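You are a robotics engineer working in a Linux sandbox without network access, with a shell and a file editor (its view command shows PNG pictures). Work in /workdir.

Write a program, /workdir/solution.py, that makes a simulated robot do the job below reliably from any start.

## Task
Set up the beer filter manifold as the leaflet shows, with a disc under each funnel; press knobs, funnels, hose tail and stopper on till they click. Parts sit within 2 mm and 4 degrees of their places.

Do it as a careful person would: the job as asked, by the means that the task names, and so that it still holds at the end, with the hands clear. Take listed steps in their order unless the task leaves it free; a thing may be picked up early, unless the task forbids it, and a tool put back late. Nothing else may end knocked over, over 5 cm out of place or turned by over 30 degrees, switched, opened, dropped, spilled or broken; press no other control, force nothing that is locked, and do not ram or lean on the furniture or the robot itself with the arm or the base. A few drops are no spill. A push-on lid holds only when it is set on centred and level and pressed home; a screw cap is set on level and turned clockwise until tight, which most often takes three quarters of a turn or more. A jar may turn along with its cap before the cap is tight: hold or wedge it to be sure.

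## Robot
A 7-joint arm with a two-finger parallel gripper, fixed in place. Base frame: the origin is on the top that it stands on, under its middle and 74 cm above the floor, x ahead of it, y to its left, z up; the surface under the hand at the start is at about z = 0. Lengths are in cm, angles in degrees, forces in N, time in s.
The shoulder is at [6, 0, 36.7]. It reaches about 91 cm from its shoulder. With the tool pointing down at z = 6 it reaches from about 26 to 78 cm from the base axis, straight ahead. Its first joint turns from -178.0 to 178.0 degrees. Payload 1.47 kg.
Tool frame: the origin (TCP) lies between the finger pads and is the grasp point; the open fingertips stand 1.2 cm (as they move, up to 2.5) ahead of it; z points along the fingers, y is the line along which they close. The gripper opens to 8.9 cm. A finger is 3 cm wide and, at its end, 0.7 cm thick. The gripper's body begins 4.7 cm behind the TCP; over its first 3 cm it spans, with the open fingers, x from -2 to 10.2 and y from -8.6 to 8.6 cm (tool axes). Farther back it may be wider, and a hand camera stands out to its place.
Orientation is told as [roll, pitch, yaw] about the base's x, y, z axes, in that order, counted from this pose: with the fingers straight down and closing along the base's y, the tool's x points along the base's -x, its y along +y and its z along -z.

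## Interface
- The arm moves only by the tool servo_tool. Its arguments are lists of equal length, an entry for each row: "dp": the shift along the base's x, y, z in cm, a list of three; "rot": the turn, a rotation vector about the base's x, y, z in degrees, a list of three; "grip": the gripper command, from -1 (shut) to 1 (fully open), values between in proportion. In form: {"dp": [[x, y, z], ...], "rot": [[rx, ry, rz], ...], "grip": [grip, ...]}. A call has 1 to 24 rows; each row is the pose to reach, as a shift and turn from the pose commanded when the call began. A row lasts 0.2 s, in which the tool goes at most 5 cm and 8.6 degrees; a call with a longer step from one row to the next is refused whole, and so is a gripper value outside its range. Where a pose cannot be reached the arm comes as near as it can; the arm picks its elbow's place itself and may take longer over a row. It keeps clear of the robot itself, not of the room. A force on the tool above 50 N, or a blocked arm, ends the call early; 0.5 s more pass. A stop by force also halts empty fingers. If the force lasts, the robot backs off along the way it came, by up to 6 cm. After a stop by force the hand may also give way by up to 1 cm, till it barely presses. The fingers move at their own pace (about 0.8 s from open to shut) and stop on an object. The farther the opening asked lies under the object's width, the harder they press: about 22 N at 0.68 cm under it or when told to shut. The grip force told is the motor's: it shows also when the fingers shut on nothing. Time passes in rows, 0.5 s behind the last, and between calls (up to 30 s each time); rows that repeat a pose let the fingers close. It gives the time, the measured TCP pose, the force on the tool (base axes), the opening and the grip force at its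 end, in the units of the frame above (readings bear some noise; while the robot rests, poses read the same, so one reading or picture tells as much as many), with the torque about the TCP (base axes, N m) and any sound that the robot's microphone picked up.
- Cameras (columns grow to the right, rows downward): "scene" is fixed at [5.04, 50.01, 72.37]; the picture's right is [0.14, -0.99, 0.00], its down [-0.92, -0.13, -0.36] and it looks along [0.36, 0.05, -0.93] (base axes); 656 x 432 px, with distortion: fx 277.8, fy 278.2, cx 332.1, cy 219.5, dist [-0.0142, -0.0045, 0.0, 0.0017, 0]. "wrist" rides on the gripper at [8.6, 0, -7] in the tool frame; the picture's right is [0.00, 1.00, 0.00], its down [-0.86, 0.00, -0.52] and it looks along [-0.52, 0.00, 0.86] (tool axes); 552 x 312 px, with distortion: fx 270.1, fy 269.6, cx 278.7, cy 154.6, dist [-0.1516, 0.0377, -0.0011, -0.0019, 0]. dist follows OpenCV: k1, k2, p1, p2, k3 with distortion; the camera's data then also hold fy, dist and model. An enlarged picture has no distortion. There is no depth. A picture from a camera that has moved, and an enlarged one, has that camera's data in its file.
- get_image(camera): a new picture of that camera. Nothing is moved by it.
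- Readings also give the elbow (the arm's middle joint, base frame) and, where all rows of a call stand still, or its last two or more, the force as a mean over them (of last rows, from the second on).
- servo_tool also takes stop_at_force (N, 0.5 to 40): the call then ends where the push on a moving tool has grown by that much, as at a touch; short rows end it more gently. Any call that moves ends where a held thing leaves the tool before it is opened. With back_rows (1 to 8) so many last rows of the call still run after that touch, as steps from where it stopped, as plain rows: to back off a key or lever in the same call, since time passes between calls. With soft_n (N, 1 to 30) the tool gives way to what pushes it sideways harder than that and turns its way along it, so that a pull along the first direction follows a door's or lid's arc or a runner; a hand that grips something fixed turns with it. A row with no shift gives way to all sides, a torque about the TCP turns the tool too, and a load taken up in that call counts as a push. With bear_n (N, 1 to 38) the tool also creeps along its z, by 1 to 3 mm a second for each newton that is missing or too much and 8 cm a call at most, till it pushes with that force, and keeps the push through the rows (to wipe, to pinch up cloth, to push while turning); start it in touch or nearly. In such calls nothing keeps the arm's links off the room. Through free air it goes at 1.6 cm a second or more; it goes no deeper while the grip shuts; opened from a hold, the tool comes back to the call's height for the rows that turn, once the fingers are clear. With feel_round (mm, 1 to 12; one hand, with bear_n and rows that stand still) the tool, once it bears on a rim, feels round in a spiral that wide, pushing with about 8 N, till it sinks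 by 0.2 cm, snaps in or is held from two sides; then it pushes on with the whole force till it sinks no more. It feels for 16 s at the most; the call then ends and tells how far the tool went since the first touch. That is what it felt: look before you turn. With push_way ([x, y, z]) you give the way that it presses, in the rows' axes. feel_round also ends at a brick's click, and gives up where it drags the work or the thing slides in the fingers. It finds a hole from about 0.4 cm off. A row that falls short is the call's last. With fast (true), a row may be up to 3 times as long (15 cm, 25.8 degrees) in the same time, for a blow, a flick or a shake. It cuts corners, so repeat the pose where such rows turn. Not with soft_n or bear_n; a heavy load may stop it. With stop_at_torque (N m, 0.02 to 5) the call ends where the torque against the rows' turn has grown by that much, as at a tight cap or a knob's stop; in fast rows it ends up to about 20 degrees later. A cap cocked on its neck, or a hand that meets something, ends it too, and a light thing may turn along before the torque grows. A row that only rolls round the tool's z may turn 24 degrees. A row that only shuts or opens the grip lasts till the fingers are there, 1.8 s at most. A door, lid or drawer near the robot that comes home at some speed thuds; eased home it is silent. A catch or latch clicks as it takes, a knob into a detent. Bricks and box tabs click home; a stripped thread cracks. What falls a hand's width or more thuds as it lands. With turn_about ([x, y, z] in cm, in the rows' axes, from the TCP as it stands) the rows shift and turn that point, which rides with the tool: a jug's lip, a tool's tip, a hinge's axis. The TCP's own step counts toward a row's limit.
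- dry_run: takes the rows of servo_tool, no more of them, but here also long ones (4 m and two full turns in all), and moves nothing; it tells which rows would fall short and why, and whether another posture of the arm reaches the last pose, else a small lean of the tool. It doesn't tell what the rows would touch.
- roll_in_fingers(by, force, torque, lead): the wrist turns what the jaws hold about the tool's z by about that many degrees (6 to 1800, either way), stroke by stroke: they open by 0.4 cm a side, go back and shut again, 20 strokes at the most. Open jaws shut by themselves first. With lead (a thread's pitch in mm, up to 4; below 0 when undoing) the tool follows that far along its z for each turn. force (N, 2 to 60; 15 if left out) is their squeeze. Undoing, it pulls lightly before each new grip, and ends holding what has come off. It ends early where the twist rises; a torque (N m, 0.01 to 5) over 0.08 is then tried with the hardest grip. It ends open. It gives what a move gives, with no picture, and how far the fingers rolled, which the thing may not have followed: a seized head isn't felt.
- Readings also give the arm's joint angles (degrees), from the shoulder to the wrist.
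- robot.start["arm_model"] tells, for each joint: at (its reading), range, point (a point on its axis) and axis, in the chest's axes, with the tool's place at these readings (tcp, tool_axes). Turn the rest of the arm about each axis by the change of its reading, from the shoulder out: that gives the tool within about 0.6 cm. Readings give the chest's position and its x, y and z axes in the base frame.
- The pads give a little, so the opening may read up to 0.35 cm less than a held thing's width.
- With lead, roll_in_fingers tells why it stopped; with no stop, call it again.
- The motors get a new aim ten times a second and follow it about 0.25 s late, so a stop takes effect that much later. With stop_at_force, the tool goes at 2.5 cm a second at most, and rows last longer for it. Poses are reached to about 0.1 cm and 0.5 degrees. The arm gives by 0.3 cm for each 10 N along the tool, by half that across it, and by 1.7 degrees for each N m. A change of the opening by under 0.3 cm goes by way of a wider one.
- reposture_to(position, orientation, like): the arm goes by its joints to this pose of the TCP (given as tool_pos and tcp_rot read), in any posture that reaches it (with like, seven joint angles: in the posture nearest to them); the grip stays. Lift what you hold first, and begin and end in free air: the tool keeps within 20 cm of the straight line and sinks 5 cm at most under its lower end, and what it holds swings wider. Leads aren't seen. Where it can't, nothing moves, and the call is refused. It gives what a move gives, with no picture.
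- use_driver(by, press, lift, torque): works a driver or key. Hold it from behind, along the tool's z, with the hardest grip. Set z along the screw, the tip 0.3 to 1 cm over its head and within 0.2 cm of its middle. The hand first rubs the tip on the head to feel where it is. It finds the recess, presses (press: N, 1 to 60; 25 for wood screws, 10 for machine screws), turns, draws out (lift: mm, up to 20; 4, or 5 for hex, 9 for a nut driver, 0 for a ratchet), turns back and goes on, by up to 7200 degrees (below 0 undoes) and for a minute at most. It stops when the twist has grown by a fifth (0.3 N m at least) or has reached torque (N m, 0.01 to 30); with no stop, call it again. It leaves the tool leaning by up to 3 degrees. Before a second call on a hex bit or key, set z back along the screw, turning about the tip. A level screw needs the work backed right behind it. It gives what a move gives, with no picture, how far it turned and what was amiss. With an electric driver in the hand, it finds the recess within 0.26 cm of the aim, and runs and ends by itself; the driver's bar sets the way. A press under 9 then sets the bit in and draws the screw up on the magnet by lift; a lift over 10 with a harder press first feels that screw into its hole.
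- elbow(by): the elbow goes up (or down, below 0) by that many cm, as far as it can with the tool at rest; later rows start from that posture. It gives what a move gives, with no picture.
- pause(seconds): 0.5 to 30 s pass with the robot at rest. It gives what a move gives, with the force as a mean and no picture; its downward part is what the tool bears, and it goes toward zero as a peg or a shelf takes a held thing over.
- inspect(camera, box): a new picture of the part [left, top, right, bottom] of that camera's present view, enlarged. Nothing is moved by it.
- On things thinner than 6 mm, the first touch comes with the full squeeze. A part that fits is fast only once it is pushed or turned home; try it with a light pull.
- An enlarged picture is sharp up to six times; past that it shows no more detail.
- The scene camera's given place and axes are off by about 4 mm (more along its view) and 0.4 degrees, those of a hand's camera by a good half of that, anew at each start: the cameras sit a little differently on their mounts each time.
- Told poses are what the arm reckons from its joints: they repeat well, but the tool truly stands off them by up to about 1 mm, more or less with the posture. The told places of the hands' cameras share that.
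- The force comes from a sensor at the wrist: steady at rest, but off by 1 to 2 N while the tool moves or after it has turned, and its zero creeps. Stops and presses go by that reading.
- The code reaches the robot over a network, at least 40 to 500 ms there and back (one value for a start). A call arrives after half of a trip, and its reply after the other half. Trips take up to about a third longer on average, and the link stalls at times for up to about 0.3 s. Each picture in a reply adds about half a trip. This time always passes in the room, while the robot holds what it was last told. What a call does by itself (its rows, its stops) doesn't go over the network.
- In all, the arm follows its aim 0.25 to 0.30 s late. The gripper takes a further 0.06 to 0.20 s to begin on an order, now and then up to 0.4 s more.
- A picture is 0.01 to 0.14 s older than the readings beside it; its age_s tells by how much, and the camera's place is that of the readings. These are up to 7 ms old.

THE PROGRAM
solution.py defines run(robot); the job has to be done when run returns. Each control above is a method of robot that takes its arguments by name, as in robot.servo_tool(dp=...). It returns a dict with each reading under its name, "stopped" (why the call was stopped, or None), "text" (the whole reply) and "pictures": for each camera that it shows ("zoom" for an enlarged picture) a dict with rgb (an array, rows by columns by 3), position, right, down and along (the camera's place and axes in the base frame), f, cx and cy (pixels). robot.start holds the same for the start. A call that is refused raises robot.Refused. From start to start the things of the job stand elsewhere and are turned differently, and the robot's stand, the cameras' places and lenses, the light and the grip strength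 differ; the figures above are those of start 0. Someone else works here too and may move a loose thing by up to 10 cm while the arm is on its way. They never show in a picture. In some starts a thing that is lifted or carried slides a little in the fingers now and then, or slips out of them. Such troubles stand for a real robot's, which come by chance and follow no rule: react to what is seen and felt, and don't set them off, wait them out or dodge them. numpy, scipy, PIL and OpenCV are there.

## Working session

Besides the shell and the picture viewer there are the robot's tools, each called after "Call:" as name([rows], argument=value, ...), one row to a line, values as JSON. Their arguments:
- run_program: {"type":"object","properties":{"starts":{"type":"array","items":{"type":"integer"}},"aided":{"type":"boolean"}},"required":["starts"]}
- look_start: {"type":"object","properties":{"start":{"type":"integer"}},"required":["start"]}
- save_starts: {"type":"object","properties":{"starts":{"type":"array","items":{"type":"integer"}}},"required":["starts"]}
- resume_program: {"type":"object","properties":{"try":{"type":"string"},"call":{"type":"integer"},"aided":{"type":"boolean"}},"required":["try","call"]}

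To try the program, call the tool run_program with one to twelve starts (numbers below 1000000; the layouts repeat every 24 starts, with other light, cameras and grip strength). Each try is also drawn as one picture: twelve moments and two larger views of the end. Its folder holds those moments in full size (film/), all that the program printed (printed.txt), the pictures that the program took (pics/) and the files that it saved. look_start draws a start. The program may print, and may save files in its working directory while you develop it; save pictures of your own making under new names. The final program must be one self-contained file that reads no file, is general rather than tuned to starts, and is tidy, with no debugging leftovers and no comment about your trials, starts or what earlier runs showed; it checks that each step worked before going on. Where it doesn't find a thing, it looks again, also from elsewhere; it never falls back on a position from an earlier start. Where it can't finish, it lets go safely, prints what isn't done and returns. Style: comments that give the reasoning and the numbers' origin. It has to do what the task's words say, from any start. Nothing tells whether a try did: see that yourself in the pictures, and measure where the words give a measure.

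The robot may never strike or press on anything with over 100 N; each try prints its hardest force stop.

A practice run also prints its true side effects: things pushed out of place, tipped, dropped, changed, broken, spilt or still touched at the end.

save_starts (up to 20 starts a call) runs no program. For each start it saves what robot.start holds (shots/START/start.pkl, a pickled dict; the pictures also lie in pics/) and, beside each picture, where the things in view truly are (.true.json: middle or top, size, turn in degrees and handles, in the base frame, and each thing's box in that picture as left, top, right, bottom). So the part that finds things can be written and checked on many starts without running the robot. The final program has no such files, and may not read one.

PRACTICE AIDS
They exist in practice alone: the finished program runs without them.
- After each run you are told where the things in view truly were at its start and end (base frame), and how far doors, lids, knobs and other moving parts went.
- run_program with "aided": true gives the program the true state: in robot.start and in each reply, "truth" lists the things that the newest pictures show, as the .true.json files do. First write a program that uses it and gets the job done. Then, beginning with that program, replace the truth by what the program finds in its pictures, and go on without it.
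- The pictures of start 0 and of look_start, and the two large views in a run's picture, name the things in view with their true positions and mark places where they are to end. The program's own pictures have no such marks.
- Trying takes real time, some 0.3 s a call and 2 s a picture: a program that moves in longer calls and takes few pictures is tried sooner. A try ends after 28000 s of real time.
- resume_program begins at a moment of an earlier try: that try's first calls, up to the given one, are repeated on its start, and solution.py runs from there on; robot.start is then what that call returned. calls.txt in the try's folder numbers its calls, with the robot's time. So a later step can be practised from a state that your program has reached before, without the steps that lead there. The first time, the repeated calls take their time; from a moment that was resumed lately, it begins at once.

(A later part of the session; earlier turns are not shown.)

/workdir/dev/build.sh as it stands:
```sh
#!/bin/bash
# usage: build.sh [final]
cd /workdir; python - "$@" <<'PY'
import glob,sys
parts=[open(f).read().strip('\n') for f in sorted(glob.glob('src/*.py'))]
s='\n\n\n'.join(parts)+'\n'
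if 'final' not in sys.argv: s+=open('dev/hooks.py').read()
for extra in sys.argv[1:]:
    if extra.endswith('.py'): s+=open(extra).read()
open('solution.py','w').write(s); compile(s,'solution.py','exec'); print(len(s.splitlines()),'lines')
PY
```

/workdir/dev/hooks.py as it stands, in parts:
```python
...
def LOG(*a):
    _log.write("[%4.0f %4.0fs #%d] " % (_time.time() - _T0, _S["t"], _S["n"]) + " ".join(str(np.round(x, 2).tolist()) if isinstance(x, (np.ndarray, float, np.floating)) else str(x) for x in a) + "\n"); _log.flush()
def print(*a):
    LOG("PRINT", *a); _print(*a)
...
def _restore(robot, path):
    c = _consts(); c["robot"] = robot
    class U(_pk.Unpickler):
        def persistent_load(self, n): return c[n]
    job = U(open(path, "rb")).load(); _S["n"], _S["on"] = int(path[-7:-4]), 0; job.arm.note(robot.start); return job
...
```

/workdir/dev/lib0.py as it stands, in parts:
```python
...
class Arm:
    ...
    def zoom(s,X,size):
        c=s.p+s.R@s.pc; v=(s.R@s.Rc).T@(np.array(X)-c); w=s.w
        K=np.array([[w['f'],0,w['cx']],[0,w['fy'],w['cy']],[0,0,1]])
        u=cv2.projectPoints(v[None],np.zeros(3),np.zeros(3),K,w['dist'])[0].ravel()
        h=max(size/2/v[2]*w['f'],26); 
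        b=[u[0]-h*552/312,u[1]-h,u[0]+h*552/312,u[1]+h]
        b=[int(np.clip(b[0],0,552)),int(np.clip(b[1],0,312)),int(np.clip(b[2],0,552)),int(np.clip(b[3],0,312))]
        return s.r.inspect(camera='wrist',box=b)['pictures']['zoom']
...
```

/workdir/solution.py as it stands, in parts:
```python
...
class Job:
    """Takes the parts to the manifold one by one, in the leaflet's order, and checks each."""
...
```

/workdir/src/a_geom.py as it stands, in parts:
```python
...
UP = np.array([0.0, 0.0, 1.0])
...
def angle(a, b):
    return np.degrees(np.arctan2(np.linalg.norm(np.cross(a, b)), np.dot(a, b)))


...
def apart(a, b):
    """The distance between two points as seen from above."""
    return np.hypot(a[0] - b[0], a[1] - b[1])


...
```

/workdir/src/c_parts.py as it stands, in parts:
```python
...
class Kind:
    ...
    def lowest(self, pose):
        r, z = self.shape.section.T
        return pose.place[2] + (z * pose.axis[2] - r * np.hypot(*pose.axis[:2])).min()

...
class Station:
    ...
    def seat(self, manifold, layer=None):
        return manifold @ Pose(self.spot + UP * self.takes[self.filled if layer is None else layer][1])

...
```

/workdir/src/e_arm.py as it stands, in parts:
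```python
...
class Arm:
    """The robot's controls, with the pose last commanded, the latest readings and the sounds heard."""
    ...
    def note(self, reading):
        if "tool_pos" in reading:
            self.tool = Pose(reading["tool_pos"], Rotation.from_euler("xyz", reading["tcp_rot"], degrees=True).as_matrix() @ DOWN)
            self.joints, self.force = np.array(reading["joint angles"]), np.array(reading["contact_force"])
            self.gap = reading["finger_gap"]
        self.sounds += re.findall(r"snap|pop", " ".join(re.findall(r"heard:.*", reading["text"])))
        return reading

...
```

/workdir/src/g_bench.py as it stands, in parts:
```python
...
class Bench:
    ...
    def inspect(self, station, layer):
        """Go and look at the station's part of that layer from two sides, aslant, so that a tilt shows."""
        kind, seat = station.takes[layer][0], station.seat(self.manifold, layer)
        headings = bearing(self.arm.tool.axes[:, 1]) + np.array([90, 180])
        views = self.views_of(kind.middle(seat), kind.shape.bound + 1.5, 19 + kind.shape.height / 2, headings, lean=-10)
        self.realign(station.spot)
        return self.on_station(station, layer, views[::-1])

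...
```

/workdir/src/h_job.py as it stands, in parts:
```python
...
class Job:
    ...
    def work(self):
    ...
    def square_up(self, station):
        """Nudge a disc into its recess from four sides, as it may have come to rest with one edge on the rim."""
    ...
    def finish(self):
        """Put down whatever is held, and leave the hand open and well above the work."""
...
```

```bash
cd /workdir && cat > dev/res.sh <<'EOF'
#!/bin/bash
# usage: res.sh runs/NNN_startK/stateNNN.pkl [steps]  -> builds a solution that goes on from that state
cat > /workdir/dev/xr.py <<PY
def experiment(robot):
    job = _restore(robot, "/workdir/$1"); steps = ${2:-999}; _step = Job.step
    def step(self, kind):
        nonlocal steps
        if steps == 0: raise KeyboardInterrupt
        steps -= 1; _step(self, kind)
    Job.step = step; _line = job.arm.line; first = [1]
    def line(*a, **k):
        del job.arm.line; return True
    job.arm.line = line
    try: job.work()
    except Setback as s: print("Stopped", s)
    except KeyboardInterrupt: pass
    job.finish()
PY
/workdir/dev/build.sh dev/xr.py
EOF
chmod +x dev/res.sh; ls runs/042_start42/*.pkl runs/042_start40/*.pkl runs/042_start46/*.pkl | tr '\n' ' '; python dev/brief.py runs/042_start46 | tail -40; dev/res.sh runs/042_start42/state226.pkl 5
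```

```text
runs/042_start40/state001.pkl runs/042_start40/state073.pkl runs/042_start40/state105.pkl runs/042_start40/state125.pkl runs/042_start40/state153.pkl runs/042_start40/state173.pkl runs/042_start40/state212.pkl runs/042_start40/state234.pkl runs/042_start40/state260.pkl runs/042_start40/state270.pkl runs/042_start40/state292.pkl runs/042_start40/state312.pkl runs/042_start40/state330.pkl runs/042_start40/state350.pkl runs/042_start40/state369.pkl runs/042_start40/state389.pkl runs/042_start40/state406.pkl runs/042_start40/state426.pkl runs/042_start40/state446.pkl runs/042_start40/state466.pkl runs/042_start40/state486.pkl runs/042_start40/state506.pkl runs/042_start40/state526.pkl runs/042_start40/state543.pkl runs/042_start40/state560.pkl runs/042_start40/state580.pkl runs/042_start40/state597.pkl runs/042_start40/state617.pkl runs/042_start40/state637.pkl runs/042_start40/state656.pkl runs/042_start40/state676.pkl runs/042_start40/state693.pkl runs/042_start42/state001.pkl runs/042_start42/state072.pkl runs/042_start42/state104.pkl runs/042_start42/state137.pkl runs/042_start42/state160.pkl runs/042_start42/state194.pkl runs/042_start42/state226.pkl runs/042_start42/state240.pkl runs/042_start42/state254.pkl runs/042_start42/state268.pkl runs/042_start42/state282.pkl runs/042_start42/state296.pkl runs/042_start42/state310.pkl runs/042_start42/state324.pkl runs/042_start42/state338.pkl runs/042_start42/state352.pkl runs/042_start42/state366.pkl runs/042_start42/state380.pkl runs/042_start42/state394.pkl runs/042_start42/state408.pkl runs/042_start42/state422.pkl runs/042_start42/state436.pkl runs/042_start42/state450.pkl runs/042_start42/state464.pkl runs/042_start42/state478.pkl runs/042_start42/state492.pkl runs/042_start42/state506.pkl runs/042_start42/state520.pkl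 runs/042_start42/state534.pkl runs/042_start42/state548.pkl runs/042_start46/state001.pkl runs/042_start46/state072.pkl runs/042_start46/state106.pkl runs/042_start46/state139.pkl runs/042_start46/state172.pkl runs/042_start46/state204.pkl runs/042_start46/state216.pkl runs/042_start46/state236.pkl runs/042_start46/state259.pkl runs/042_start46/state299.pkl runs/042_start46/state331.pkl runs/042_start46/state364.pkl runs/042_start46/state400.pkl runs/042_start46/state455.pkl runs/042_start46/state507.pkl runs/042_start46/state540.pkl runs/042_start46/state547.pkl runs/042_start46/state555.pkl runs/042_start46/state566.pkl runs/042_start46/state573.pkl runs/042_start46/state580.pkl runs/042_start46/state588.pkl runs/042_start46/state599.pkl runs/042_start46/state606.pkl runs/042_start46/state613.pkl runs/042_start46/state621.pkl runs/042_start46/state632.pkl runs/042_start46/state639.pkl runs/042_start46/state646.pkl runs/042_start46/state654.pkl runs/042_start46/state665.pkl runs/042_start46/state672.pkl runs/042_start46/state679.pkl runs/042_start46/state687.pkl runs/042_start46/state698.pkl runs/042_start46/state705.pkl runs/042_start46/state712.pkl runs/042_start46/state720.pkl    #168 FEEL [0.41, -0.0, 0.79] 
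#172 PLAN hose tail [36.03, 7.49, 0.0] t0 -> red port a-25 w2.1 tip [-0.17, 1.74] gaps 4.16 0.92
#204 PLAN stopper [31.93, -31.06, 1.0] t0 -> black port a0 w2.1 tip [0.0, 1.55] gaps 4.12 0.36
   #216 look 0.8 d [0.08, -0.06, -1.0] tilt 0.0 low 0.0 along% -0.91 
   #216 PRINT Looking again, as the stopper lies otherwise than it seemed. 
#216 PLAN stopper [32.01, -31.12, 0.0] t0 -> black port a0 w2.1 tip [0.0, 1.55] gaps 4.08 0.42
   #235 look none 
   #236 PRINT Looking again, as the stopper is not where it was. 
   #245 look_round [32.0, -31.13, 1.6] gone [] new [('stopper', [28.9, -34.9, 2.6], 0, np.float64(0.86))] 
#245 PLAN stopper [28.88, -34.9, 1.0] t0 -> black port a0 w2.1 tip [0.0, 1.55] gaps 6.37 0.36
   #259 look 0.67 d [-0.02, -0.01, -1.0] tilt 0.0 low 0.0 along% -1.03 
   #259 PRINT Looking again, as the stopper lies otherwise than it seemed. 
#507 PLAN disc [29.77, -22.66, 1.8] t0 -> right socket a-6 w4.0 tip [0.98, -0.91] gaps 0.32 3.71
   #540 check disc False 0.79 dz 0.24 off 0.58 tilt 7.33 views 1 
   #540 PRINT Looking again, as the disc is not home. 
   #547 check disc False 0.71 dz 0.27 off 0.6 tilt 8.36 views 2 
   #555 check disc False 0.8 dz 0.23 off 0.76 tilt 7.42 views 2 
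   #566 check disc False 0.87 dz 0.26 off 0.84 tilt 7.85 views 2 
   #573 check disc False 0.7 dz 0.31 off 0.58 tilt 8.73 views 2 
   #580 check disc False 0.79 dz 0.21 off 0.61 tilt 7.52 views 2 
   #588 check disc False 0.8 dz 0.26 off 0.78 tilt 7.67 views 2 
   #599 check disc False 0.81 dz 0.29 off 0.86 tilt 7.46 views 2 
   #606 check disc False 0.7 dz 0.27 off 0.63 tilt 7.42 views 2 
   #613 check disc False 0.79 dz 0.25 off 0.61 tilt 7.52 views 2 
   #621 check disc False 0.8 dz 0.24 off 0.75 tilt 7.46 views 2 
   #632 check disc False 0.85 dz 0.24 off 0.82 tilt 7.89 views 2 
   #639 check disc False 0.76 dz 0.26 off 0.6 tilt 7.47 views 2 
   #646 check disc False 0.77 dz 0.28 off 0.59 tilt 7.69 views 2 
   #654 check disc False 0.76 dz 0.3 off 0.78 tilt 7.68 views 2 
   #665 check disc False 0.75 dz 0.25 off 0.85 tilt 4.57 views 2 
   #672 check disc False 0.7 dz 0.27 off 0.6 tilt 8.4 views 2 
   #679 check disc False 0.78 dz 0.25 off 0.6 tilt 7.45 views 2 
   #687 check disc False 0.77 dz 0.27 off 0.78 tilt 7.6 views 2 
   #698 check disc False 0.72 dz 0.26 off 0.84 tilt 4.5 views 2 
   #705 check disc False 0.8 dz 0.25 off 0.61 tilt 7.48 views 2 
   #712 check disc False 0.76 dz 0.32 off 0.61 tilt 7.92 views 2 
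   #720 check disc False 0.71 dz 0.15 off 0.8 tilt 3.28 views 2 
   #731 check disc False 0.85 dz 0.25 off 0.84 tilt 7.77 views 2 
   #731 PRINT Stopped, as a disc could not be put on. 
   #733 END (930s)
2131 lines
```

Call:
resume_program(try="042_start42", call=226)

```text
start 42: the program ran to its end; ended at 735 s after 172 calls; force stops 0; side effects: none; picture: runs/045_start42/film.png
truly, at the start (base frame, cm): filter manifold middle [25.0, 10.1, 4.1], turned -91.0 degrees; filter head middle [36.5, -6.9, 2.7], turned -161.0 degrees; sintered disc middle [27.4, -15.8, 2.1], turned -96.0 degrees; funnel lid middle [39.3, 30.5, 1.4], turned -113.0 degrees; filter head middle [8.0, -37.7, 2.7], turned 104.0 degrees; sintered disc middle [26.6, -23.7, 2.1], turned -96.0 degrees; funnel lid middle [35.5, 44.2, 1.4], turned 70.0 degrees; filter head middle [44.3, -35.8, 2.7], turned 101.0 degrees; sintered disc middle [25.8, -31.7, 2.1], turned -96.0 degrees; funnel lid middle [-2.6, 30.9, 1.4], turned -96.0 degrees; filter funnel middle [11.4, 27.6, 3.4], turned 63.0 degrees; valve knob middle [35.9, 14.8, 1.0], turned 89.0 degrees; filter funnel middle [0.5, 43.9, 3.4], turned 134.0 degrees; valve knob middle [18.9, 55.6, 1.0], turned -94.0 degrees; filter funnel middle [33.2, 61.9, 3.4], turned 136.0 degrees; valve knob middle [42.9, 42.5, 1.0], turned 111.0 degrees
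truly, at the end (base frame, cm): filter manifold middle [25.3, 11.8, 4.1], turned -90.0 degrees; filter head middle [25.6, 21.4, 8.3], turned -97.0 degrees; sintered disc middle [27.4, -15.8, 2.1], turned -96.0 degrees; funnel lid middle [39.3, 30.5, 1.4], turned -113.0 degrees; filter head middle [25.4, 2.3, 8.3], turned -100.0 degrees; sintered disc middle [26.6, -23.7, 2.1], turned -96.0 degrees; funnel lid middle [35.5, 44.2, 1.4], turned 70.0 degrees; filter head middle [25.4, 11.8, 8.3], turned 165.0 degrees; sintered disc middle [25.8, -31.7, 2.1], turned -96.0 degrees; funnel lid middle [-2.6, 30.9, 1.4], turned -96.0 degrees; filter funnel middle [11.4, 27.6, 3.4], turned 63.0 degrees; valve knob middle [20.3, 21.3, 5.8], turned 132.0 degrees; filter funnel middle [0.5, 43.9, 3.4], turned 134.0 degrees; valve knob middle [20.3, 2.3, 5.8], turned -52.0 degrees; filter funnel middle [33.2, 61.9, 3.4], turned 136.0 degrees; valve knob middle [20.3, 11.8, 5.8], turned 122.0 degrees
Looking again, as the manifold had to be drawn away from the stopper.
```

```bash
cd /workdir && cat runs/045_start42/log.txt | head -70; grep -n "manifold" runs/042_start42/log.txt | head -3; python - <<'EOF'
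import re
for l in open('/workdir/runs/042_start42/log.txt'):
    if 'found' in l or 'SHOVE' in l: print(l[:900]); 
    if 'SHOVE' in l: break
EOF
```

```text
[  50  462s #242]   realigned 0.71 d [-0.02, -1.96] 0.01
[  50  462s #242] SHOVE True [0.11, 12.0, 0.0] moved [-0.17, 8.99, 0.0] 0.01
[  50  462s #242] PRINT Looking again, as the manifold had to be drawn away from the stopper.
[  52  462s #242] PLAN stopper [15.59, -2.6, 0.0] t0 -> black port a-25 w2.1 tip [0.31, 1.5] gaps 0.19 0.9
[  56  470s #247]   seat True 0.86 d [0.04, -0.02]
[  61  481s #254]   look 0.78 d [-0.01, 0.05, 0.0] tilt 0.0 low 0.0 along% -0.15
[  64  486s #257]   look 0.81 d [0.03, 0.01, 0.0] tilt 0.0 low -0.0 along% 0.34
[  70  497s #264]   took err [0.1, -0.03, 0.08] gap 2.08 F [0.4, -0.3, 0.1]
[  71  497s #264]   carry False len 65.6 of 36.65 s 0.0 calls 0 dj 102.52
[  86  518s #280]   unmoved True 0.79 if moved [0.23, 0.01, 0.11]
[  87  518s #281]   load 0.84 d [-0.05, -0.0, 0.06] turn [0.11, 0.02, -0.05]
[  92  525s #284]   insert True [0.02, 0.0, -0.04] F [-0.12, -0.02, -0.72] ['snap']
[  94  529s #287]   check stopper True 0.72 dz 0.1 off 0.05 tilt 0.8 views 1
[ 114  560s #302]   realigned 0.71 d [0.01, 1.15] 0.36
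[ 114  560s #302] SHOVE True [0.17, -9.01, -0.0] moved [0.51, -7.21, 0.0] 0.36
[ 115  560s #302] PLAN filter head [36.45, -6.88, 0.0] t0 -> left socket a0 w4.8 tip [0.0, 3.48] gaps 3.56 2.42
[ 119  565s #306]   seat True 0.89 d [0.04, -0.04]
[ 120  565s #306]   free filter head False 0.29 dz 1.23 off 1.59 tilt 12.64 views 1
[ 124  573s #311]   look 0.88 d [-0.02, -0.01, 0.0] tilt 0.0 low 0.0 along% -0.01
[ 127  578s #314]   look 0.89 d [0.02, 0.01, 0.0] tilt 0.0 low 0.0 along% -0.01
[ 135  587s #318]   took err [-0.0, 0.02, 0.02] gap 4.76 F [0.1, -0.6, -1.4]
[ 145  595s #321]   carry True len 38.09 of 30.24 s 8.6 calls 3 dj 25.8
[ 146  595s #322]   unmoved True 0.73 if moved [0.37, 0.02, 0.12]
[ 147  595s #323]   load 0.81 d [-0.01, -0.0, 0.02] turn [-0.0, -0.55, -0.0]
[ 154  605s #326]   insert True [0.04, -0.03, -0.03] F [-0.27, -0.54, -0.9] []
[ 157  608s #329]   check filter head True 0.82 dz 0.01 off 0.04 tilt 0.24 views 1
[ 157  608s #329] PLAN filter head [44.31, -35.81, 0.0] t0 -> middle socket a0 w4.8 tip [0.0, 3.48] gaps 5.89 2.79
[ 160  612s #333]   seat True 0.86 d [-0.0, -0.03]
[ 161  612s #333]   free filter head False 0.16 dz 1.26 off 2.09 tilt 6.58 views 1
[ 164  621s #338]   look 0.78 d [0.01, -0.01, 0.0] tilt 0.0 low 0.0 along% 0.07
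[ 167  626s #341]   look 0.81 d [-0.03, 0.01, 0.0] tilt 0.0 low 0.0 along% -0.03
[ 172  635s #345]   took err [0.01, 0.01, 0.03] gap 4.76 F [-0.1, 0.3, -1.3]
[ 180  646s #348]   carry True len 60.18 of 51.18 s 10.8 calls 3 dj 26.6
[ 181  646s #349]   unmoved True 0.72 if moved [0.39, 0.13, 0.02]
[ 182  646s #350]   load 0.77 d [0.02, -0.01, 0.03] turn [0.12, -0.34, 0.0]
[ 198  662s #357]     STOPPED stopped in row 3: it sank and bears again, or is held from two sides; the commanded pose is now the measured one [25.35, 11.83, 11.4] [0.2, -0.3, 0.2] 4.76
[ 198  662s #357]   FEEL [-0.11, -0.11, 2.3]
[ 200  663s #358]   insert True [0.04, -0.01, -0.01] F [-0.16, 0.73, 1.21] []
[ 204  667s #361]   check filter head True 0.85 dz -0.0 off 0.07 tilt 0.19 views 1
[ 206  667s #361] PLAN filter head [7.98, -37.75, 0.0] t0 -> right socket a-6 w4.8 tip [0.48, 3.42] gaps 4.26 2.16
[ 211  673s #365]   realigned 0.74 d [-0.08, 0.09] 0.0
[ 211  673s #365]   seat True 0.88 d [0.03, -0.04]
[ 211  673s #365]   free filter head False 0.17 dz 2.25 off 1.22 tilt 0.73 views 1
[ 216  683s #371]   look 0.8 d [0.03, 0.03, 0.0] tilt 0.0 low 0.0 along% 0.14
[ 219  689s #374]   look 0.85 d [0.0, 0.04, 0.0] tilt 0.0 low -0.0 along% -0.11
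[ 227  701s #381]   took err [0.02, -0.03, 0.01] gap 4.76 F [-0.1, -0.1, -1.0]
[ 236  713s #384]   carry True len 73.2 of 44.97 s 12.0 calls 3 dj 38.07
[ 237  713s #385]   unmoved True 0.72 if moved [0.39, 0.08, 0.03]
[ 238  713s #386]   load 0.73 d [0.06, 0.0, -0.02] turn [-0.1, -0.04, 0.01]
[ 248  725s #392]   insert True [-0.03, 0.01, -0.02] F [-0.2, -0.12, -0.38] []
[ 250  729s #395]   check filter head True 0.82 dz 0.0 off 0.1 tilt 0.2 views 1
[ 253  735s #397] END
2:[  91  117s #72]   manifold [25.13, 10.07, 0.0] -90.51 rig [-0.14, 0.02, 0.49] [-0.28, -0.01, -0.14] racks 7
52:[ 360  458s #240] PRINT Looking again, as the manifold had to be drawn away from the stopper.
54:[ 405  507s #254] PRINT Looking again, as the manifold had to be drawn away from the stopper.
[  91  117s #72]   found nnel[33.2, 61.9, 0.0]:0.93 nnel[11.4, 27.6, 0.0]:0.89 nnel[0.4, 43.9, 0.0]:0.84 lid[35.4, 44.2, 0.0]:0.95 lid[39.3, 30.6, 0.0]:0.95 lid[-2.7, 30.9, 0.0]:0.94 disc[25.9, -31.7, 1.8]:1.00 disc[26.6, -23.7, 1.8]:0.99 disc[27.4, -15.8, 1.8]:0.99 knob[42.8, 42.5, 0.0]:0.90 knob[18.8, 55.7, 0.0]:0.90 knob[35.9, 14.9, 0.0]:0.88 tail[37.6, -28.2, 0.0]:0.80 head[8.0, -37.8, 0.0]:0.80 head[44.3, -35.8, 0.0]:0.74 head[36.5, -6.9, 0.0]:0.69 pper[15.6, -2.6, 0.0]:0.78

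[ 360  458s #240] SHOVE True [0.11, 12.0, 0.0] moved [-0.15, 0.38, 0.0] 0.2
```

View /workdir/runs/045_start42/film.png

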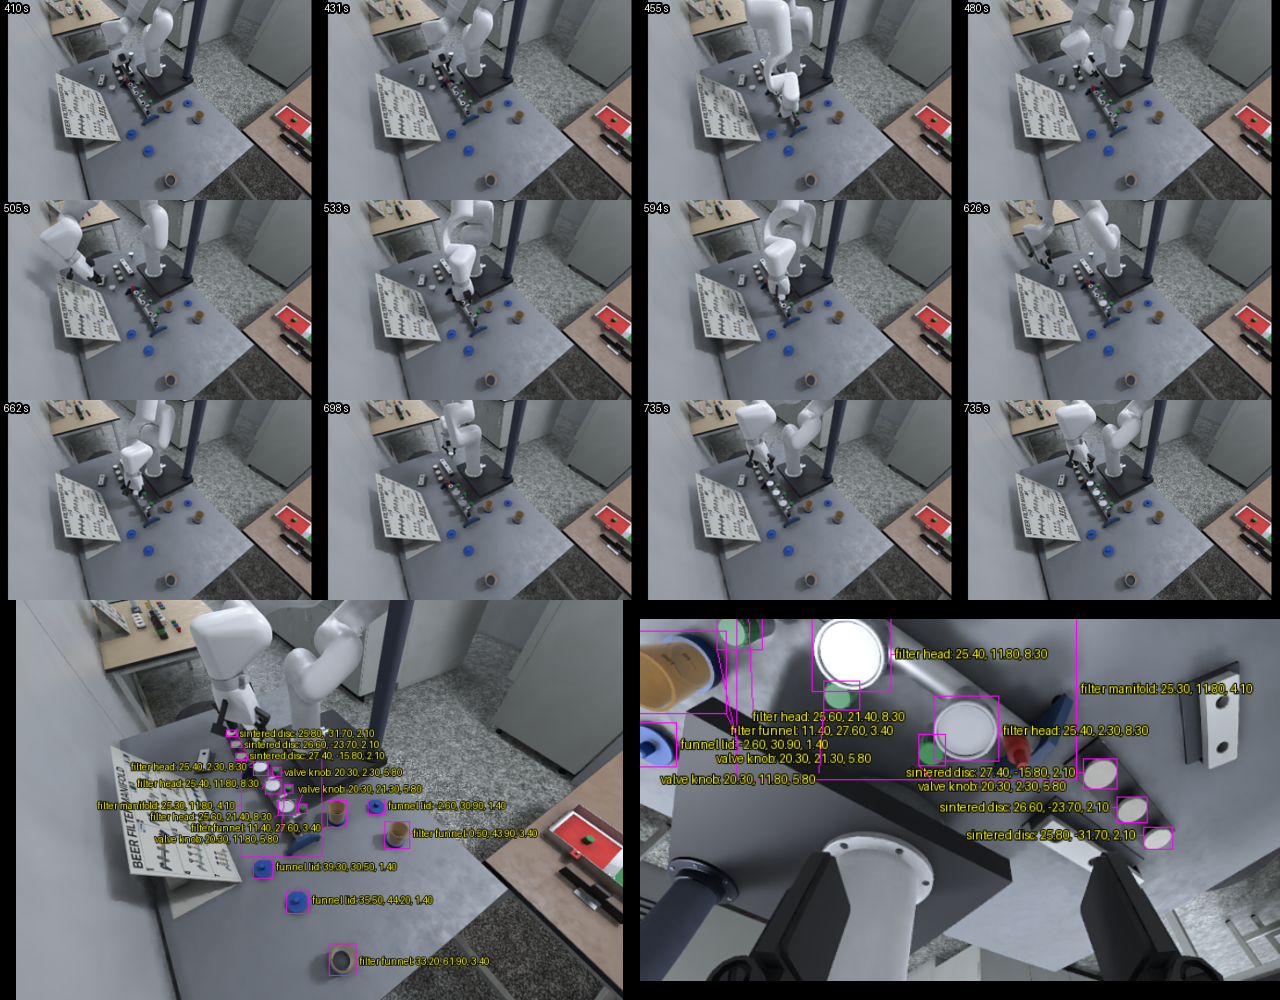

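```bash
cd /workdir && dev/res.sh runs/042_start40/state292.pkl 4
```

```text
2131 lines
```

Call:
resume_program(try="042_start40", call=292)

```text
start 40: the program ran to its end; ended at 725 s after 113 calls; force stops 0; side effects: none; picture: runs/046_start40/film.png
truly, at the start (base frame, cm): filter manifold middle [31.1, 1.8, 4.1], turned -91.0 degrees; filter head middle [45.4, -10.3, 2.7], turned -2.0 degrees; sintered disc middle [32.5, -23.4, 2.1], turned -79.0 degrees; funnel lid middle [43.2, 7.3, 1.4], turned 99.0 degrees; filter head middle [15.8, -46.8, 2.7], turned -73.0 degrees; sintered disc middle [34.1, -31.3, 2.1], turned -79.0 degrees; funnel lid middle [44.5, 22.9, 1.4], turned 117.0 degrees; filter head middle [51.0, -39.8, 2.7], turned -85.0 degrees; sintered disc middle [35.6, -39.1, 2.1], turned -79.0 degrees; funnel lid middle [25.1, 52.8, 1.4], turned 89.0 degrees; filter funnel middle [45.9, 32.3, 3.4], turned 29.0 degrees; valve knob middle [21.3, 19.8, 1.0], turned -52.0 degrees; filter funnel middle [7.2, 31.6, 3.4], turned 176.0 degrees; valve knob middle [32.0, 34.5, 1.0], turned 78.0 degrees; filter funnel middle [27.5, 43.1, 3.4], turned 138.0 degrees; valve knob middle [36.9, 43.6, 1.0], turned -142.0 degrees
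truly, at the end (base frame, cm): filter manifold middle [31.0, 1.8, 4.1], turned -91.0 degrees; filter head middle [45.4, -10.3, 2.7], turned -2.0 degrees; sintered disc middle [32.5, -23.4, 2.1], turned -79.0 degrees; funnel lid middle [43.2, 7.3, 1.4], turned 99.0 degrees; filter head middle [15.8, -46.8, 2.7], turned -73.0 degrees; sintered disc middle [34.1, -31.3, 2.1], turned -79.0 degrees; funnel lid middle [44.5, 22.9, 1.4], turned 117.0 degrees; filter head middle [51.0, -39.8, 2.7], turned -85.0 degrees; sintered disc middle [35.6, -39.1, 2.1], turned -79.0 degrees; funnel lid middle [25.1, 52.8, 1.4], turned 89.0 degrees; filter funnel middle [45.9, 32.3, 3.4], turned 29.0 degrees; valve knob middle [26.2, 11.4, 5.8], turned -35.0 degrees; filter funnel middle [7.2, 31.6, 3.4], turned 176.0 degrees; valve knob middle [26.0, 1.9, 5.8], turned 131.0 degrees; filter funnel middle [27.5, 43.1, 3.4], turned 138.0 degrees; valve knob middle [25.8, -7.6, 5.8], turned -141.0 degrees
Looking again, as the stopper is not where it was.
Looking again, as the stopper is not home.
```

```bash
cd /workdir && cat runs/046_start40/log.txt | cut -c1-220 | head -70; dev/res.sh runs/042_start46/state540.pkl 3
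```

```text
[ 246  504s #292] PLAN stopper [2.04, -37.81, 3.2] t179 -> [0.48, -38.18, 1.03] a155 w2.1 tip [-0.61, 2.37] gaps 5.94 46.61
[ 253  524s #298]   look 0.8 d [0.0, 0.03, 0.01] tilt 179.14 low 0.0 along% -1.06
[ 256  528s #301]   look 0.76 d [-0.01, 0.02, 0.01] tilt 178.68 low 0.0 along% -1.0
[ 261  540s #308]   took err [0.06, 0.05, 0.05] gap 2.09 F [0.2, 0.0, 0.2]
[ 261  540s #309]   load 0.72 d [0.09, 0.02, 0.03] turn [0.25, 0.5, -0.12]
[ 267  549s #311]   carry True len 1.94 of 1.94 s 9.1 calls 2 dj 29.49
[ 275  558s #315] PLAN stopper [0.43, -38.17, 1.03] t89 -> black port a-40 w2.1 tip [0.33, 1.71] gaps 4.38 0.38
[ 283  572s #324]   seat True 0.94 d [0.01, 0.01]
[ 288  583s #332]   look 0.82 d [-0.04, -0.02, 0.01] tilt 90.24 low 0.0 along% -0.79
[ 292  588s #335]   look none
[ 293  591s #336] PRINT Looking again, as the stopper is not where it was.
[ 305  608s #346] look_round [1.95, -37.82, 1.04] gone [] new [('stopper', [-5.3, -37.0, 1.1], 93, np.float64(0.6))]
[ 306  608s #346] PLAN stopper [-6.14, -35.65, 1.21] t93 -> black port a-40 w2.1 tip [0.3, 1.67] gaps 6.91 0.41
[ 315  620s #352]   seat True 0.92 d [-0.02, -0.02]
[ 319  630s #358]   look 0.9 d [-0.03, 0.06, -0.08] tilt 90.14 low 0.0 along% -1.02
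[ 322  635s #361]   look 0.75 d [-0.02, 0.01, 0.14] tilt 95.93 low 0.0 along% 0.77
[ 326  644s #365]   took err [-0.0, 0.0, 0.01] gap 2.09 F [-0.1, 0.2, 0.1]
[ 340  663s #369]   carry True len 106.9 of 66.15 s 18.7 calls 4 dj 78.17
[ 341  663s #370]   unmoved True 0.79 if moved [0.45, 0.17, 0.06]
[ 342  663s #371]   load 0.7 d [-0.15, 0.03, 0.22] turn [0.11, 0.01, -0.09]
[ 348  673s #375]   insert True [-0.07, 0.01, 0.1] F [-2.19, 0.66, -1.02] []
[ 351  676s #378]   check stopper True 0.83 dz 0.21 off 0.27 tilt 0.21 views 1
[ 351  676s #378] PRINT Looking again, as the stopper is not home.
[ 360  690s #389]   check stopper True 0.65 dz 0.21 off 0.1 tilt 0.88 views 2
[ 368  710s #395]   PRESSED ['snap']
[ 374  717s #402]   check stopper True 0.63 dz 0.03 off 0.07 tilt 0.23 views 2
[ 376  724s #404] END
2131 lines
```

Call:
resume_program(try="042_start46", call=540)

```text
start 46: the program ran to its end; ended at 1234 s after 110 calls; force stops 0; side effects: none; picture: runs/047_start46/film.png
truly, at the start (base frame, cm): filter manifold middle [22.4, 21.3, 4.1], turned -103.0 degrees; filter head middle [7.4, -26.2, 2.7], turned 7.0 degrees; sintered disc middle [30.7, -6.7, 2.1], turned -93.0 degrees; funnel lid middle [22.3, 46.9, 1.4], turned 158.0 degrees; filter head middle [10.1, -35.3, 2.7], turned 137.0 degrees; sintered disc middle [30.2, -14.7, 2.1], turned -93.0 degrees; funnel lid middle [35.7, 46.8, 1.4], turned 98.0 degrees; filter head middle [20.5, -22.1, 3.7], turned -92.0 degrees; sintered disc middle [29.8, -22.7, 2.1], turned -93.0 degrees; funnel lid middle [34.0, 72.5, 1.4], turned 35.0 degrees; filter funnel middle [29.3, 57.1, 3.4], turned 6.0 degrees; valve knob middle [41.8, 31.2, 1.0], turned 92.0 degrees; filter funnel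 middle [11.8, 51.2, 3.4], turned 54.0 degrees; valve knob middle [41.2, 17.4, 1.0], turned 10.0 degrees; filter funnel middle [11.7, 65.5, 3.4], turned -103.0 degrees; valve knob middle [51.8, 52.6, 1.0], turned -31.0 degrees
truly, at the end (base frame, cm): filter manifold middle [22.3, 21.3, 4.1], turned -103.0 degrees; filter head middle [22.5, 21.3, 8.3], turned 134.0 degrees; sintered disc middle [24.8, 30.6, 10.9], turned -22.0 degrees; funnel lid middle [22.3, 46.9, 1.4], turned 158.0 degrees; filter head middle [20.3, 12.0, 8.3], turned -154.0 degrees; sintered disc middle [22.4, 21.3, 10.9], turned 25.0 degrees; funnel lid middle [35.7, 46.8, 1.4], turned 98.0 degrees; filter head middle [24.8, 30.5, 8.3], turned 68.0 degrees; sintered disc middle [20.2, 12.0, 10.9], turned -87.0 degrees; funnel lid middle [34.0, 72.5, 1.4], turned 35.0 degrees; filter funnel middle [29.3, 57.1, 3.4], turned 6.0 degrees; valve knob middle [17.5, 22.5, 5.8], turned -90.0 degrees; filter funnel middle [11.8, 51.2, 3.4], turned 54.0 degrees; valve knob middle [19.7, 31.7, 5.8], turned 112.0 degrees; filter funnel middle [11.7, 65.5, 3.4], turned -103.0 degrees; valve knob middle [15.2, 13.2, 5.8], turned 82.0 degrees
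```

```bash
cd /workdir && cat runs/047_start46/log.txt | cut -c1-220 | head -70
```

```text
[ 570 1060s #547]   check disc False 0.78 dz 0.25 off 0.6 tilt 7.61 views 2
[ 600 1115s #578]   SQUARED
[ 608 1124s #585]   check disc False 0.87 dz 0.13 off 0.12 tilt 3.21 views 2
[ 633 1171s #612]   SQUARED
[ 641 1180s #619]   check disc False 0.89 dz 0.08 off 0.13 tilt 2.58 views 2
[ 669 1228s #647]   SQUARED
[ 672 1234s #649] END
```

```bash
cd /workdir && ls runs/047_start46/ runs/047_start46/pics | head -60; cat runs/047_start46/calls.txt | sed -n 545,590p; python - <<'EOF'
import cv2,glob,numpy as np
fs=sorted(glob.glob('/workdir/runs/047_start46/m*.jpg')); print(fs)
zs=sorted(glob.glob('/workdir/runs/047_start46/pics/*zoom.png')); print(len(zs))
ims=[cv2.imread(f) for f in zs[-9:]]; ims+=[ims[0]*0]*(-len(ims)%3)
cv2.imwrite('/tmp/a.png',np.vstack([np.hstack(ims[i:i+3]) for i in range(0,len(ims),3)]))
EOF
```

```text
runs/047_start46/:
calls.txt
film
film.png
log.txt
m547_checkdisc.jpg
m585_checkdisc.jpg
m619_checkdisc.jpg
pics
printed.txt
solution.py
state540.pkl
state578.pkl
state612.pkl

runs/047_start46/pics:
595_zoom.json
595_zoom.png
596_wrist.json
596_wrist.png
599_zoom.json
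599_zoom.png
602_zoom.json
602_zoom.png
603_zoom.json
603_zoom.png
638_zoom.json
638_zoom.png
642_zoom.json
642_zoom.png
643_zoom.json
643_zoom.png
673_zoom.json
673_zoom.png
676_zoom.json
676_zoom.png
677_zoom.json
677_zoom.png
545 1058.1 s reposture_to
546 1059.5 s pause
547 1060.0 s inspect
548 1060.7 s inspect
549 1064.1 s servo_tool
550 1065.8 s reposture_to
551 1067.4 s reposture_to
552 1070.4 s reposture_to
553 1072.3 s reposture_to
554 1075.2 s servo_tool
555 1076.8 s servo_tool
556 1078.0 s servo_tool
557 1079.6 s servo_tool
558 1080.8 s servo_tool
559 1082.0 s servo_tool
560 1083.1 s servo_tool
561 1084.5 s servo_tool
562 1085.7 s servo_tool
563 1087.0 s servo_tool
564 1088.5 s servo_tool
565 1090.9 s servo_tool
566 1092.5 s servo_tool
567 1096.2 s reposture_to
568 1099.0 s servo_tool
569 1100.6 s servo_tool
570 1101.8 s servo_tool
571 1103.4 s servo_tool
572 1104.7 s servo_tool
573 1105.9 s servo_tool
574 1107.2 s servo_tool
575 1108.5 s servo_tool
576 1109.7 s servo_tool
577 1110.9 s servo_tool
578 1112.4 s servo_tool
579 1114.8 s servo_tool
580 1116.5 s reposture_to
581 1118.0 s pause
582 1118.5 s inspect
583 1122.2 s reposture_to
584 1123.7 s pause
585 1124.2 s inspect
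586 1124.9 s inspect
587 1128.5 s servo_tool
588 1129.9 s reposture_to
589 1132.6 s servo_tool
590 1134.2 s servo_tool
['/workdir/runs/047_start46/m547_checkdisc.jpg', '/workdir/runs/047_start46/m585_checkdisc.jpg', '/workdir/runs/047_start46/m619_checkdisc.jpg']
10
```

View /tmp/a.png

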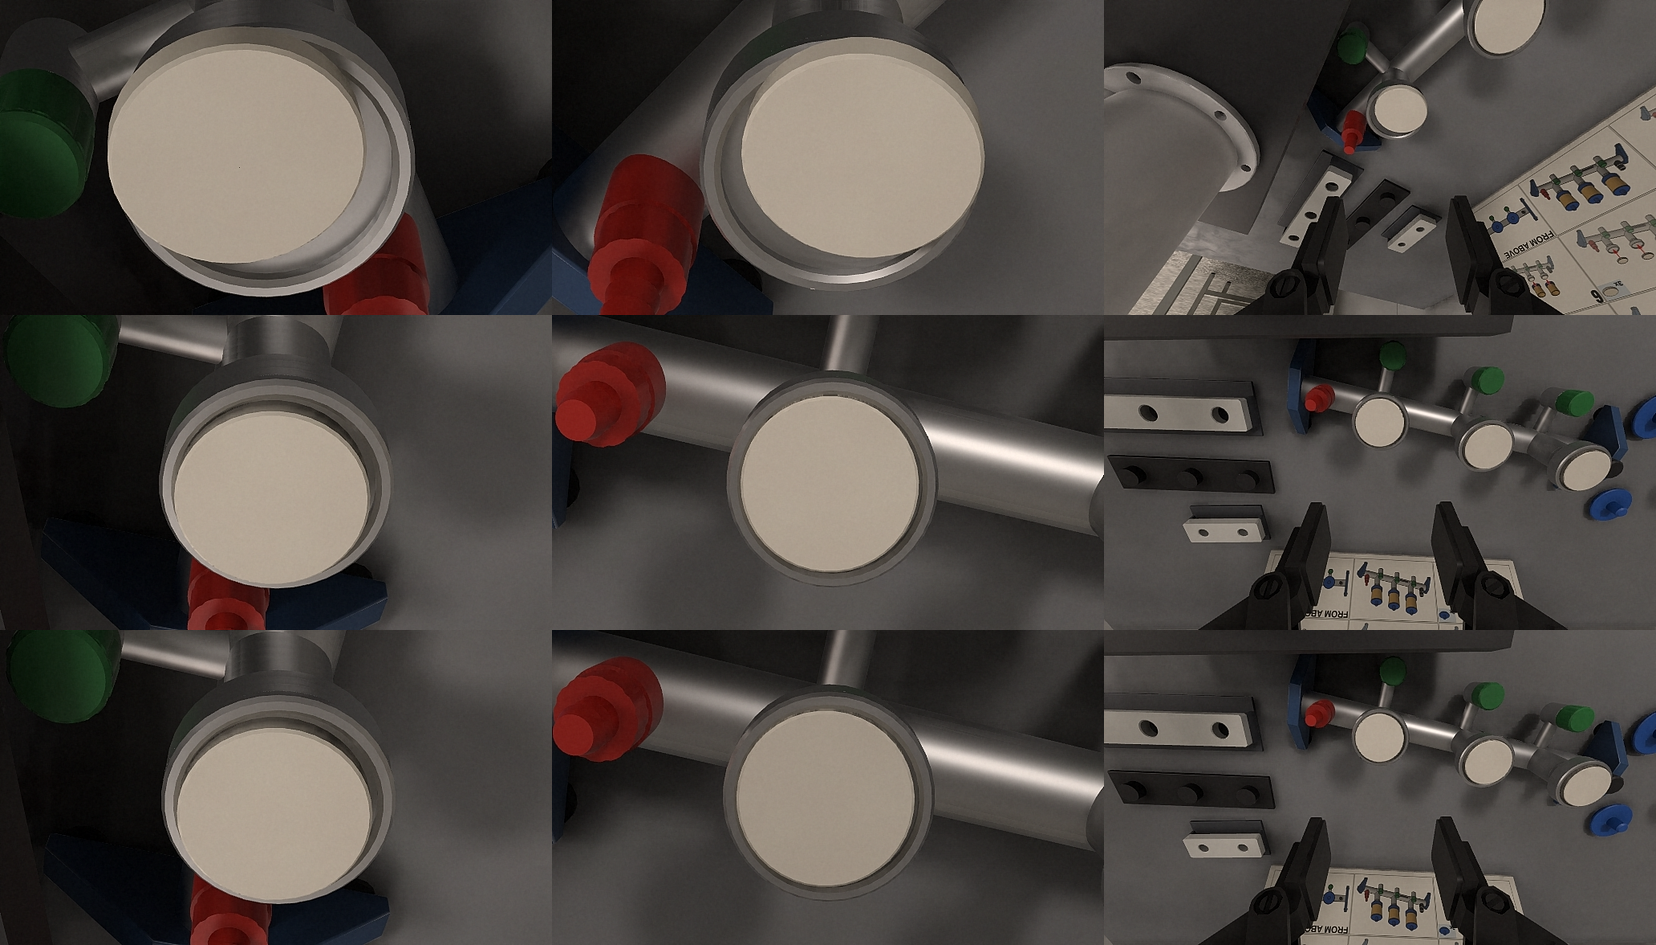

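```bash
cd /workdir && cat > dev/x13.py <<'EOF'
def experiment(robot):
    job = _restore(robot, "/workdir/runs/042_start46/state540.pkl"); arm, bench = job.arm, job.bench
    st = job.unsure[-1]; seat = st.seat(bench.manifold)
    def tr(tag):
        arm.note(robot.get_image(camera="wrist")); ts = [t for t in _S["truth"] if apart(t["centre"], seat.place) < 2]
        LOG(tag, [{k: v for k, v in t.items() if k in ("name", "centre", "tilt", "top", "size")} for t in ts])
    tr("start"); LOG(_S["truth"][0]); LOG("seat", seat.place)
    _trim, _let = Arm.trim, Job.let_go
    def trim(self, goal, *a):
        _trim(self, goal, *a); LOG("trim lean", angle(goal.axis, -UP), "y", goal.axes[:, 1], "err", self.tool.place - goal.place, "low", self.lowest(), "gap", self.gap, "F", self.force); tr("  ")
    Arm.trim = trim
    for i in range(2):
        job.square_up(st); tr("after"); bench.inspect(st, st.filled)
EOF
dev/build.sh dev/x13.py
```

```text
2130 lines
```

Call:
resume_program(try="042_start46", call=540, aided=true)

```text
start 46: the program ran to its end; ended at 1169 s after 80 calls; force stops 0; side effects: none; picture: runs/048_start46/film.png
truly, at the start (base frame, cm): filter manifold middle [22.4, 21.3, 4.1], turned -103.0 degrees; filter head middle [7.4, -26.2, 2.7], turned 7.0 degrees; sintered disc middle [30.7, -6.7, 2.1], turned -93.0 degrees; funnel lid middle [22.3, 46.9, 1.4], turned 158.0 degrees; filter head middle [10.1, -35.3, 2.7], turned 137.0 degrees; sintered disc middle [30.2, -14.7, 2.1], turned -93.0 degrees; funnel lid middle [35.7, 46.8, 1.4], turned 98.0 degrees; filter head middle [20.5, -22.1, 3.7], turned -92.0 degrees; sintered disc middle [29.8, -22.7, 2.1], turned -93.0 degrees; funnel lid middle [34.0, 72.5,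 1.4], turned 35.0 degrees; filter funnel middle [29.3, 57.1, 3.4], turned 6.0 degrees; valve knob middle [41.8, 31.2, 1.0], turned 92.0 degrees; filter funnel middle [11.8, 51.2, 3.4], turned 54.0 degrees; valve knob middle [41.2, 17.4, 1.0], turned 10.0 degrees; filter funnel middle [11.7, 65.5, 3.4], turned -103.0 degrees; valve knob middle [51.8, 52.6, 1.0], turned -31.0 degrees
truly, at the end (base frame, cm): filter manifold middle [22.3, 21.3, 4.1], turned -103.0 degrees; filter head middle [22.5, 21.3, 8.3], turned 134.0 degrees; sintered disc middle [24.8, 30.6, 10.9], turned -22.0 degrees; funnel lid middle [22.3, 46.9, 1.4], turned 158.0 degrees; filter head middle [20.3, 12.1, 8.3], turned -153.0 degrees; sintered disc middle [22.4, 21.3, 10.9], turned 25.0 degrees; funnel lid middle [35.7, 46.8, 1.4], turned 98.0 degrees; filter head middle [24.8, 30.5, 8.3], turned 68.0 degrees; sintered disc middle [20.2, 12.1, 10.9], turned -85.0 degrees; funnel lid middle [34.0, 72.5, 1.4], turned 35.0 degrees; filter funnel middle [29.3, 57.1, 3.4], turned 6.0 degrees; valve knob middle [17.5, 22.5, 5.8], turned -90.0 degrees; filter funnel middle [11.8, 51.2, 3.4], turned 54.0 degrees; valve knob middle [19.7, 31.7, 5.8], turned 112.0 degrees; filter funnel middle [11.7, 65.5, 3.4], turned -103.0 degrees; valve knob middle [15.2, 13.2, 5.8], turned 82.0 degrees
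```

```bash
cd /workdir && cat runs/048_start46/log.txt | cut -c1-330 | head -70
```

```text
[   2 1050s #541] start [{'name': 'filter head', 'centre': [20.3, 12.1, 8.3], 'size': [4.8, 4.8, 5.3], 'tilt': 0}, {'name': 'sintered disc', 'centre': [20.3, 12.8, 11.1], 'size': [4.0, 4.0, 0.6], 'tilt': 7}]
[   2 1050s #541] {'name': 'filter manifold', 'centre': [22.3, 21.3, 4.1], 'size': [38.8, 12.4, 8.2], 'yaw': -103.0, 'tilt': 0, 'foot_top_z': [0.0, 8.2]}
[   2 1050s #541] seat [20.3, 12.05, 10.58]
[   9 1066s #549] trim lean 13.0 y [0.98, -0.17, 0.0] err [-0.02, 0.01, 0.01] low 11.05 gap 4.39 F [0.0, 0.1, 0.1]
[  10 1066s #550]    [{'name': 'filter head', 'centre': [20.3, 12.1, 8.3], 'size': [4.8, 4.8, 5.3], 'tilt': 0}, {'name': 'sintered disc', 'centre': [20.4, 12.7, 11.1], 'size': [4.0, 4.0, 0.6], 'tilt': 7}]
[  11 1071s #553] trim lean 13.0 y [0.98, -0.17, 0.0] err [-0.07, 0.01, 0.07] low 11.11 gap 4.39 F [0.0, 0.1, 0.1]
[  12 1071s #554]    [{'name': 'filter head', 'centre': [20.3, 12.1, 8.3], 'size': [4.8, 4.8, 5.3], 'tilt': 0}, {'name': 'sintered disc', 'centre': [20.4, 12.7, 11.1], 'size': [4.0, 4.0, 0.6], 'tilt': 7}]
[  20 1090s #565] trim lean 25.0 y [-0.17, -0.98, 0.0] err [0.04, 0.02, -0.02] low 11.01 gap 4.39 F [0.0, -0.2, 0.1]
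[  21 1090s #566]    [{'name': 'filter head', 'centre': [20.3, 12.1, 8.3], 'size': [4.8, 4.8, 5.3], 'tilt': 0}, {'name': 'sintered disc', 'centre': [20.3, 12.0, 10.9], 'size': [4.0, 4.0, 0.6], 'tilt': 0}]
[  23 1094s #569] trim lean 25.0 y [-0.17, -0.98, 0.0] err [-0.05, 0.0, 0.06] low 11.09 gap 4.39 F [-0.1, -0.1, 0.1]
[  23 1094s #570]    [{'name': 'filter head', 'centre': [20.3, 12.1, 8.3], 'size': [4.8, 4.8, 5.3], 'tilt': 0}, {'name': 'sintered disc', 'centre': [20.3, 12.1, 10.9], 'size': [4.0, 4.0, 0.6], 'tilt': 0}]
[  25 1099s #572]   SQUARED
[  26 1099s #573] after [{'name': 'filter head', 'centre': [20.3, 12.1, 8.3], 'size': [4.8, 4.8, 5.3], 'tilt': 0}, {'name': 'sintered disc', 'centre': [20.3, 12.1, 10.9], 'size': [4.0, 4.0, 0.6], 'tilt': 0}]
[  32 1108s #580]   check disc True 0.78 dz 0.03 off 0.02 tilt 0.14 views 2
[  40 1125s #588] trim lean 13.0 y [0.0, -1.0, 0.0] err [-0.03, 0.01, 0.02] low 11.05 gap 4.39 F [0.3, 0.2, 0.5]
[  41 1125s #589]    [{'name': 'filter head', 'centre': [20.3, 12.1, 8.3], 'size': [4.8, 4.8, 5.3], 'tilt': 0}, {'name': 'sintered disc', 'centre': [20.3, 12.0, 10.9], 'size': [4.0, 4.0, 0.6], 'tilt': 0}]
[  44 1130s #592] trim lean 13.0 y [0.0, -1.0, 0.0] err [-0.01, 0.07, 0.07] low 11.11 gap 4.39 F [0.2, -0.1, 0.0]
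[  45 1130s #593]    [{'name': 'filter head', 'centre': [20.3, 12.1, 8.3], 'size': [4.8, 4.8, 5.3], 'tilt': 0}, {'name': 'sintered disc', 'centre': [20.3, 12.1, 10.9], 'size': [4.0, 4.0, 0.6], 'tilt': 0}]
[  53 1149s #604] trim lean 25.0 y [1.0, -0.0, 0.0] err [-0.01, 0.04, -0.04] low 10.98 gap 4.39 F [0.0, 0.0, -0.1]
[  54 1149s #605]    [{'name': 'filter head', 'centre': [20.3, 12.1, 8.3], 'size': [4.8, 4.8, 5.3], 'tilt': 0}, {'name': 'sintered disc', 'centre': [20.4, 12.1, 10.9], 'size': [4.0, 4.0, 0.6], 'tilt': 0}]
[  57 1153s #608] trim lean 25.0 y [1.0, -0.0, 0.0] err [-0.01, -0.07, 0.05] low 11.08 gap 4.39 F [0.0, -0.1, 0.0]
[  58 1153s #609]    [{'name': 'filter head', 'centre': [20.3, 12.1, 8.3], 'size': [4.8, 4.8, 5.3], 'tilt': 0}, {'name': 'sintered disc', 'centre': [20.2, 12.1, 10.9], 'size': [4.0, 4.0, 0.6], 'tilt': 0}]
[  60 1158s #611]   SQUARED
[  61 1158s #612] after [{'name': 'filter head', 'centre': [20.3, 12.1, 8.3], 'size': [4.8, 4.8, 5.3], 'tilt': 0}, {'name': 'sintered disc', 'centre': [20.2, 12.1, 10.9], 'size': [4.0, 4.0, 0.6], 'tilt': 0}]
[  69 1167s #619]   check disc True 0.93 dz 0.04 off 0.13 tilt 1.32 views 2
[  69 1167s #619] END
```

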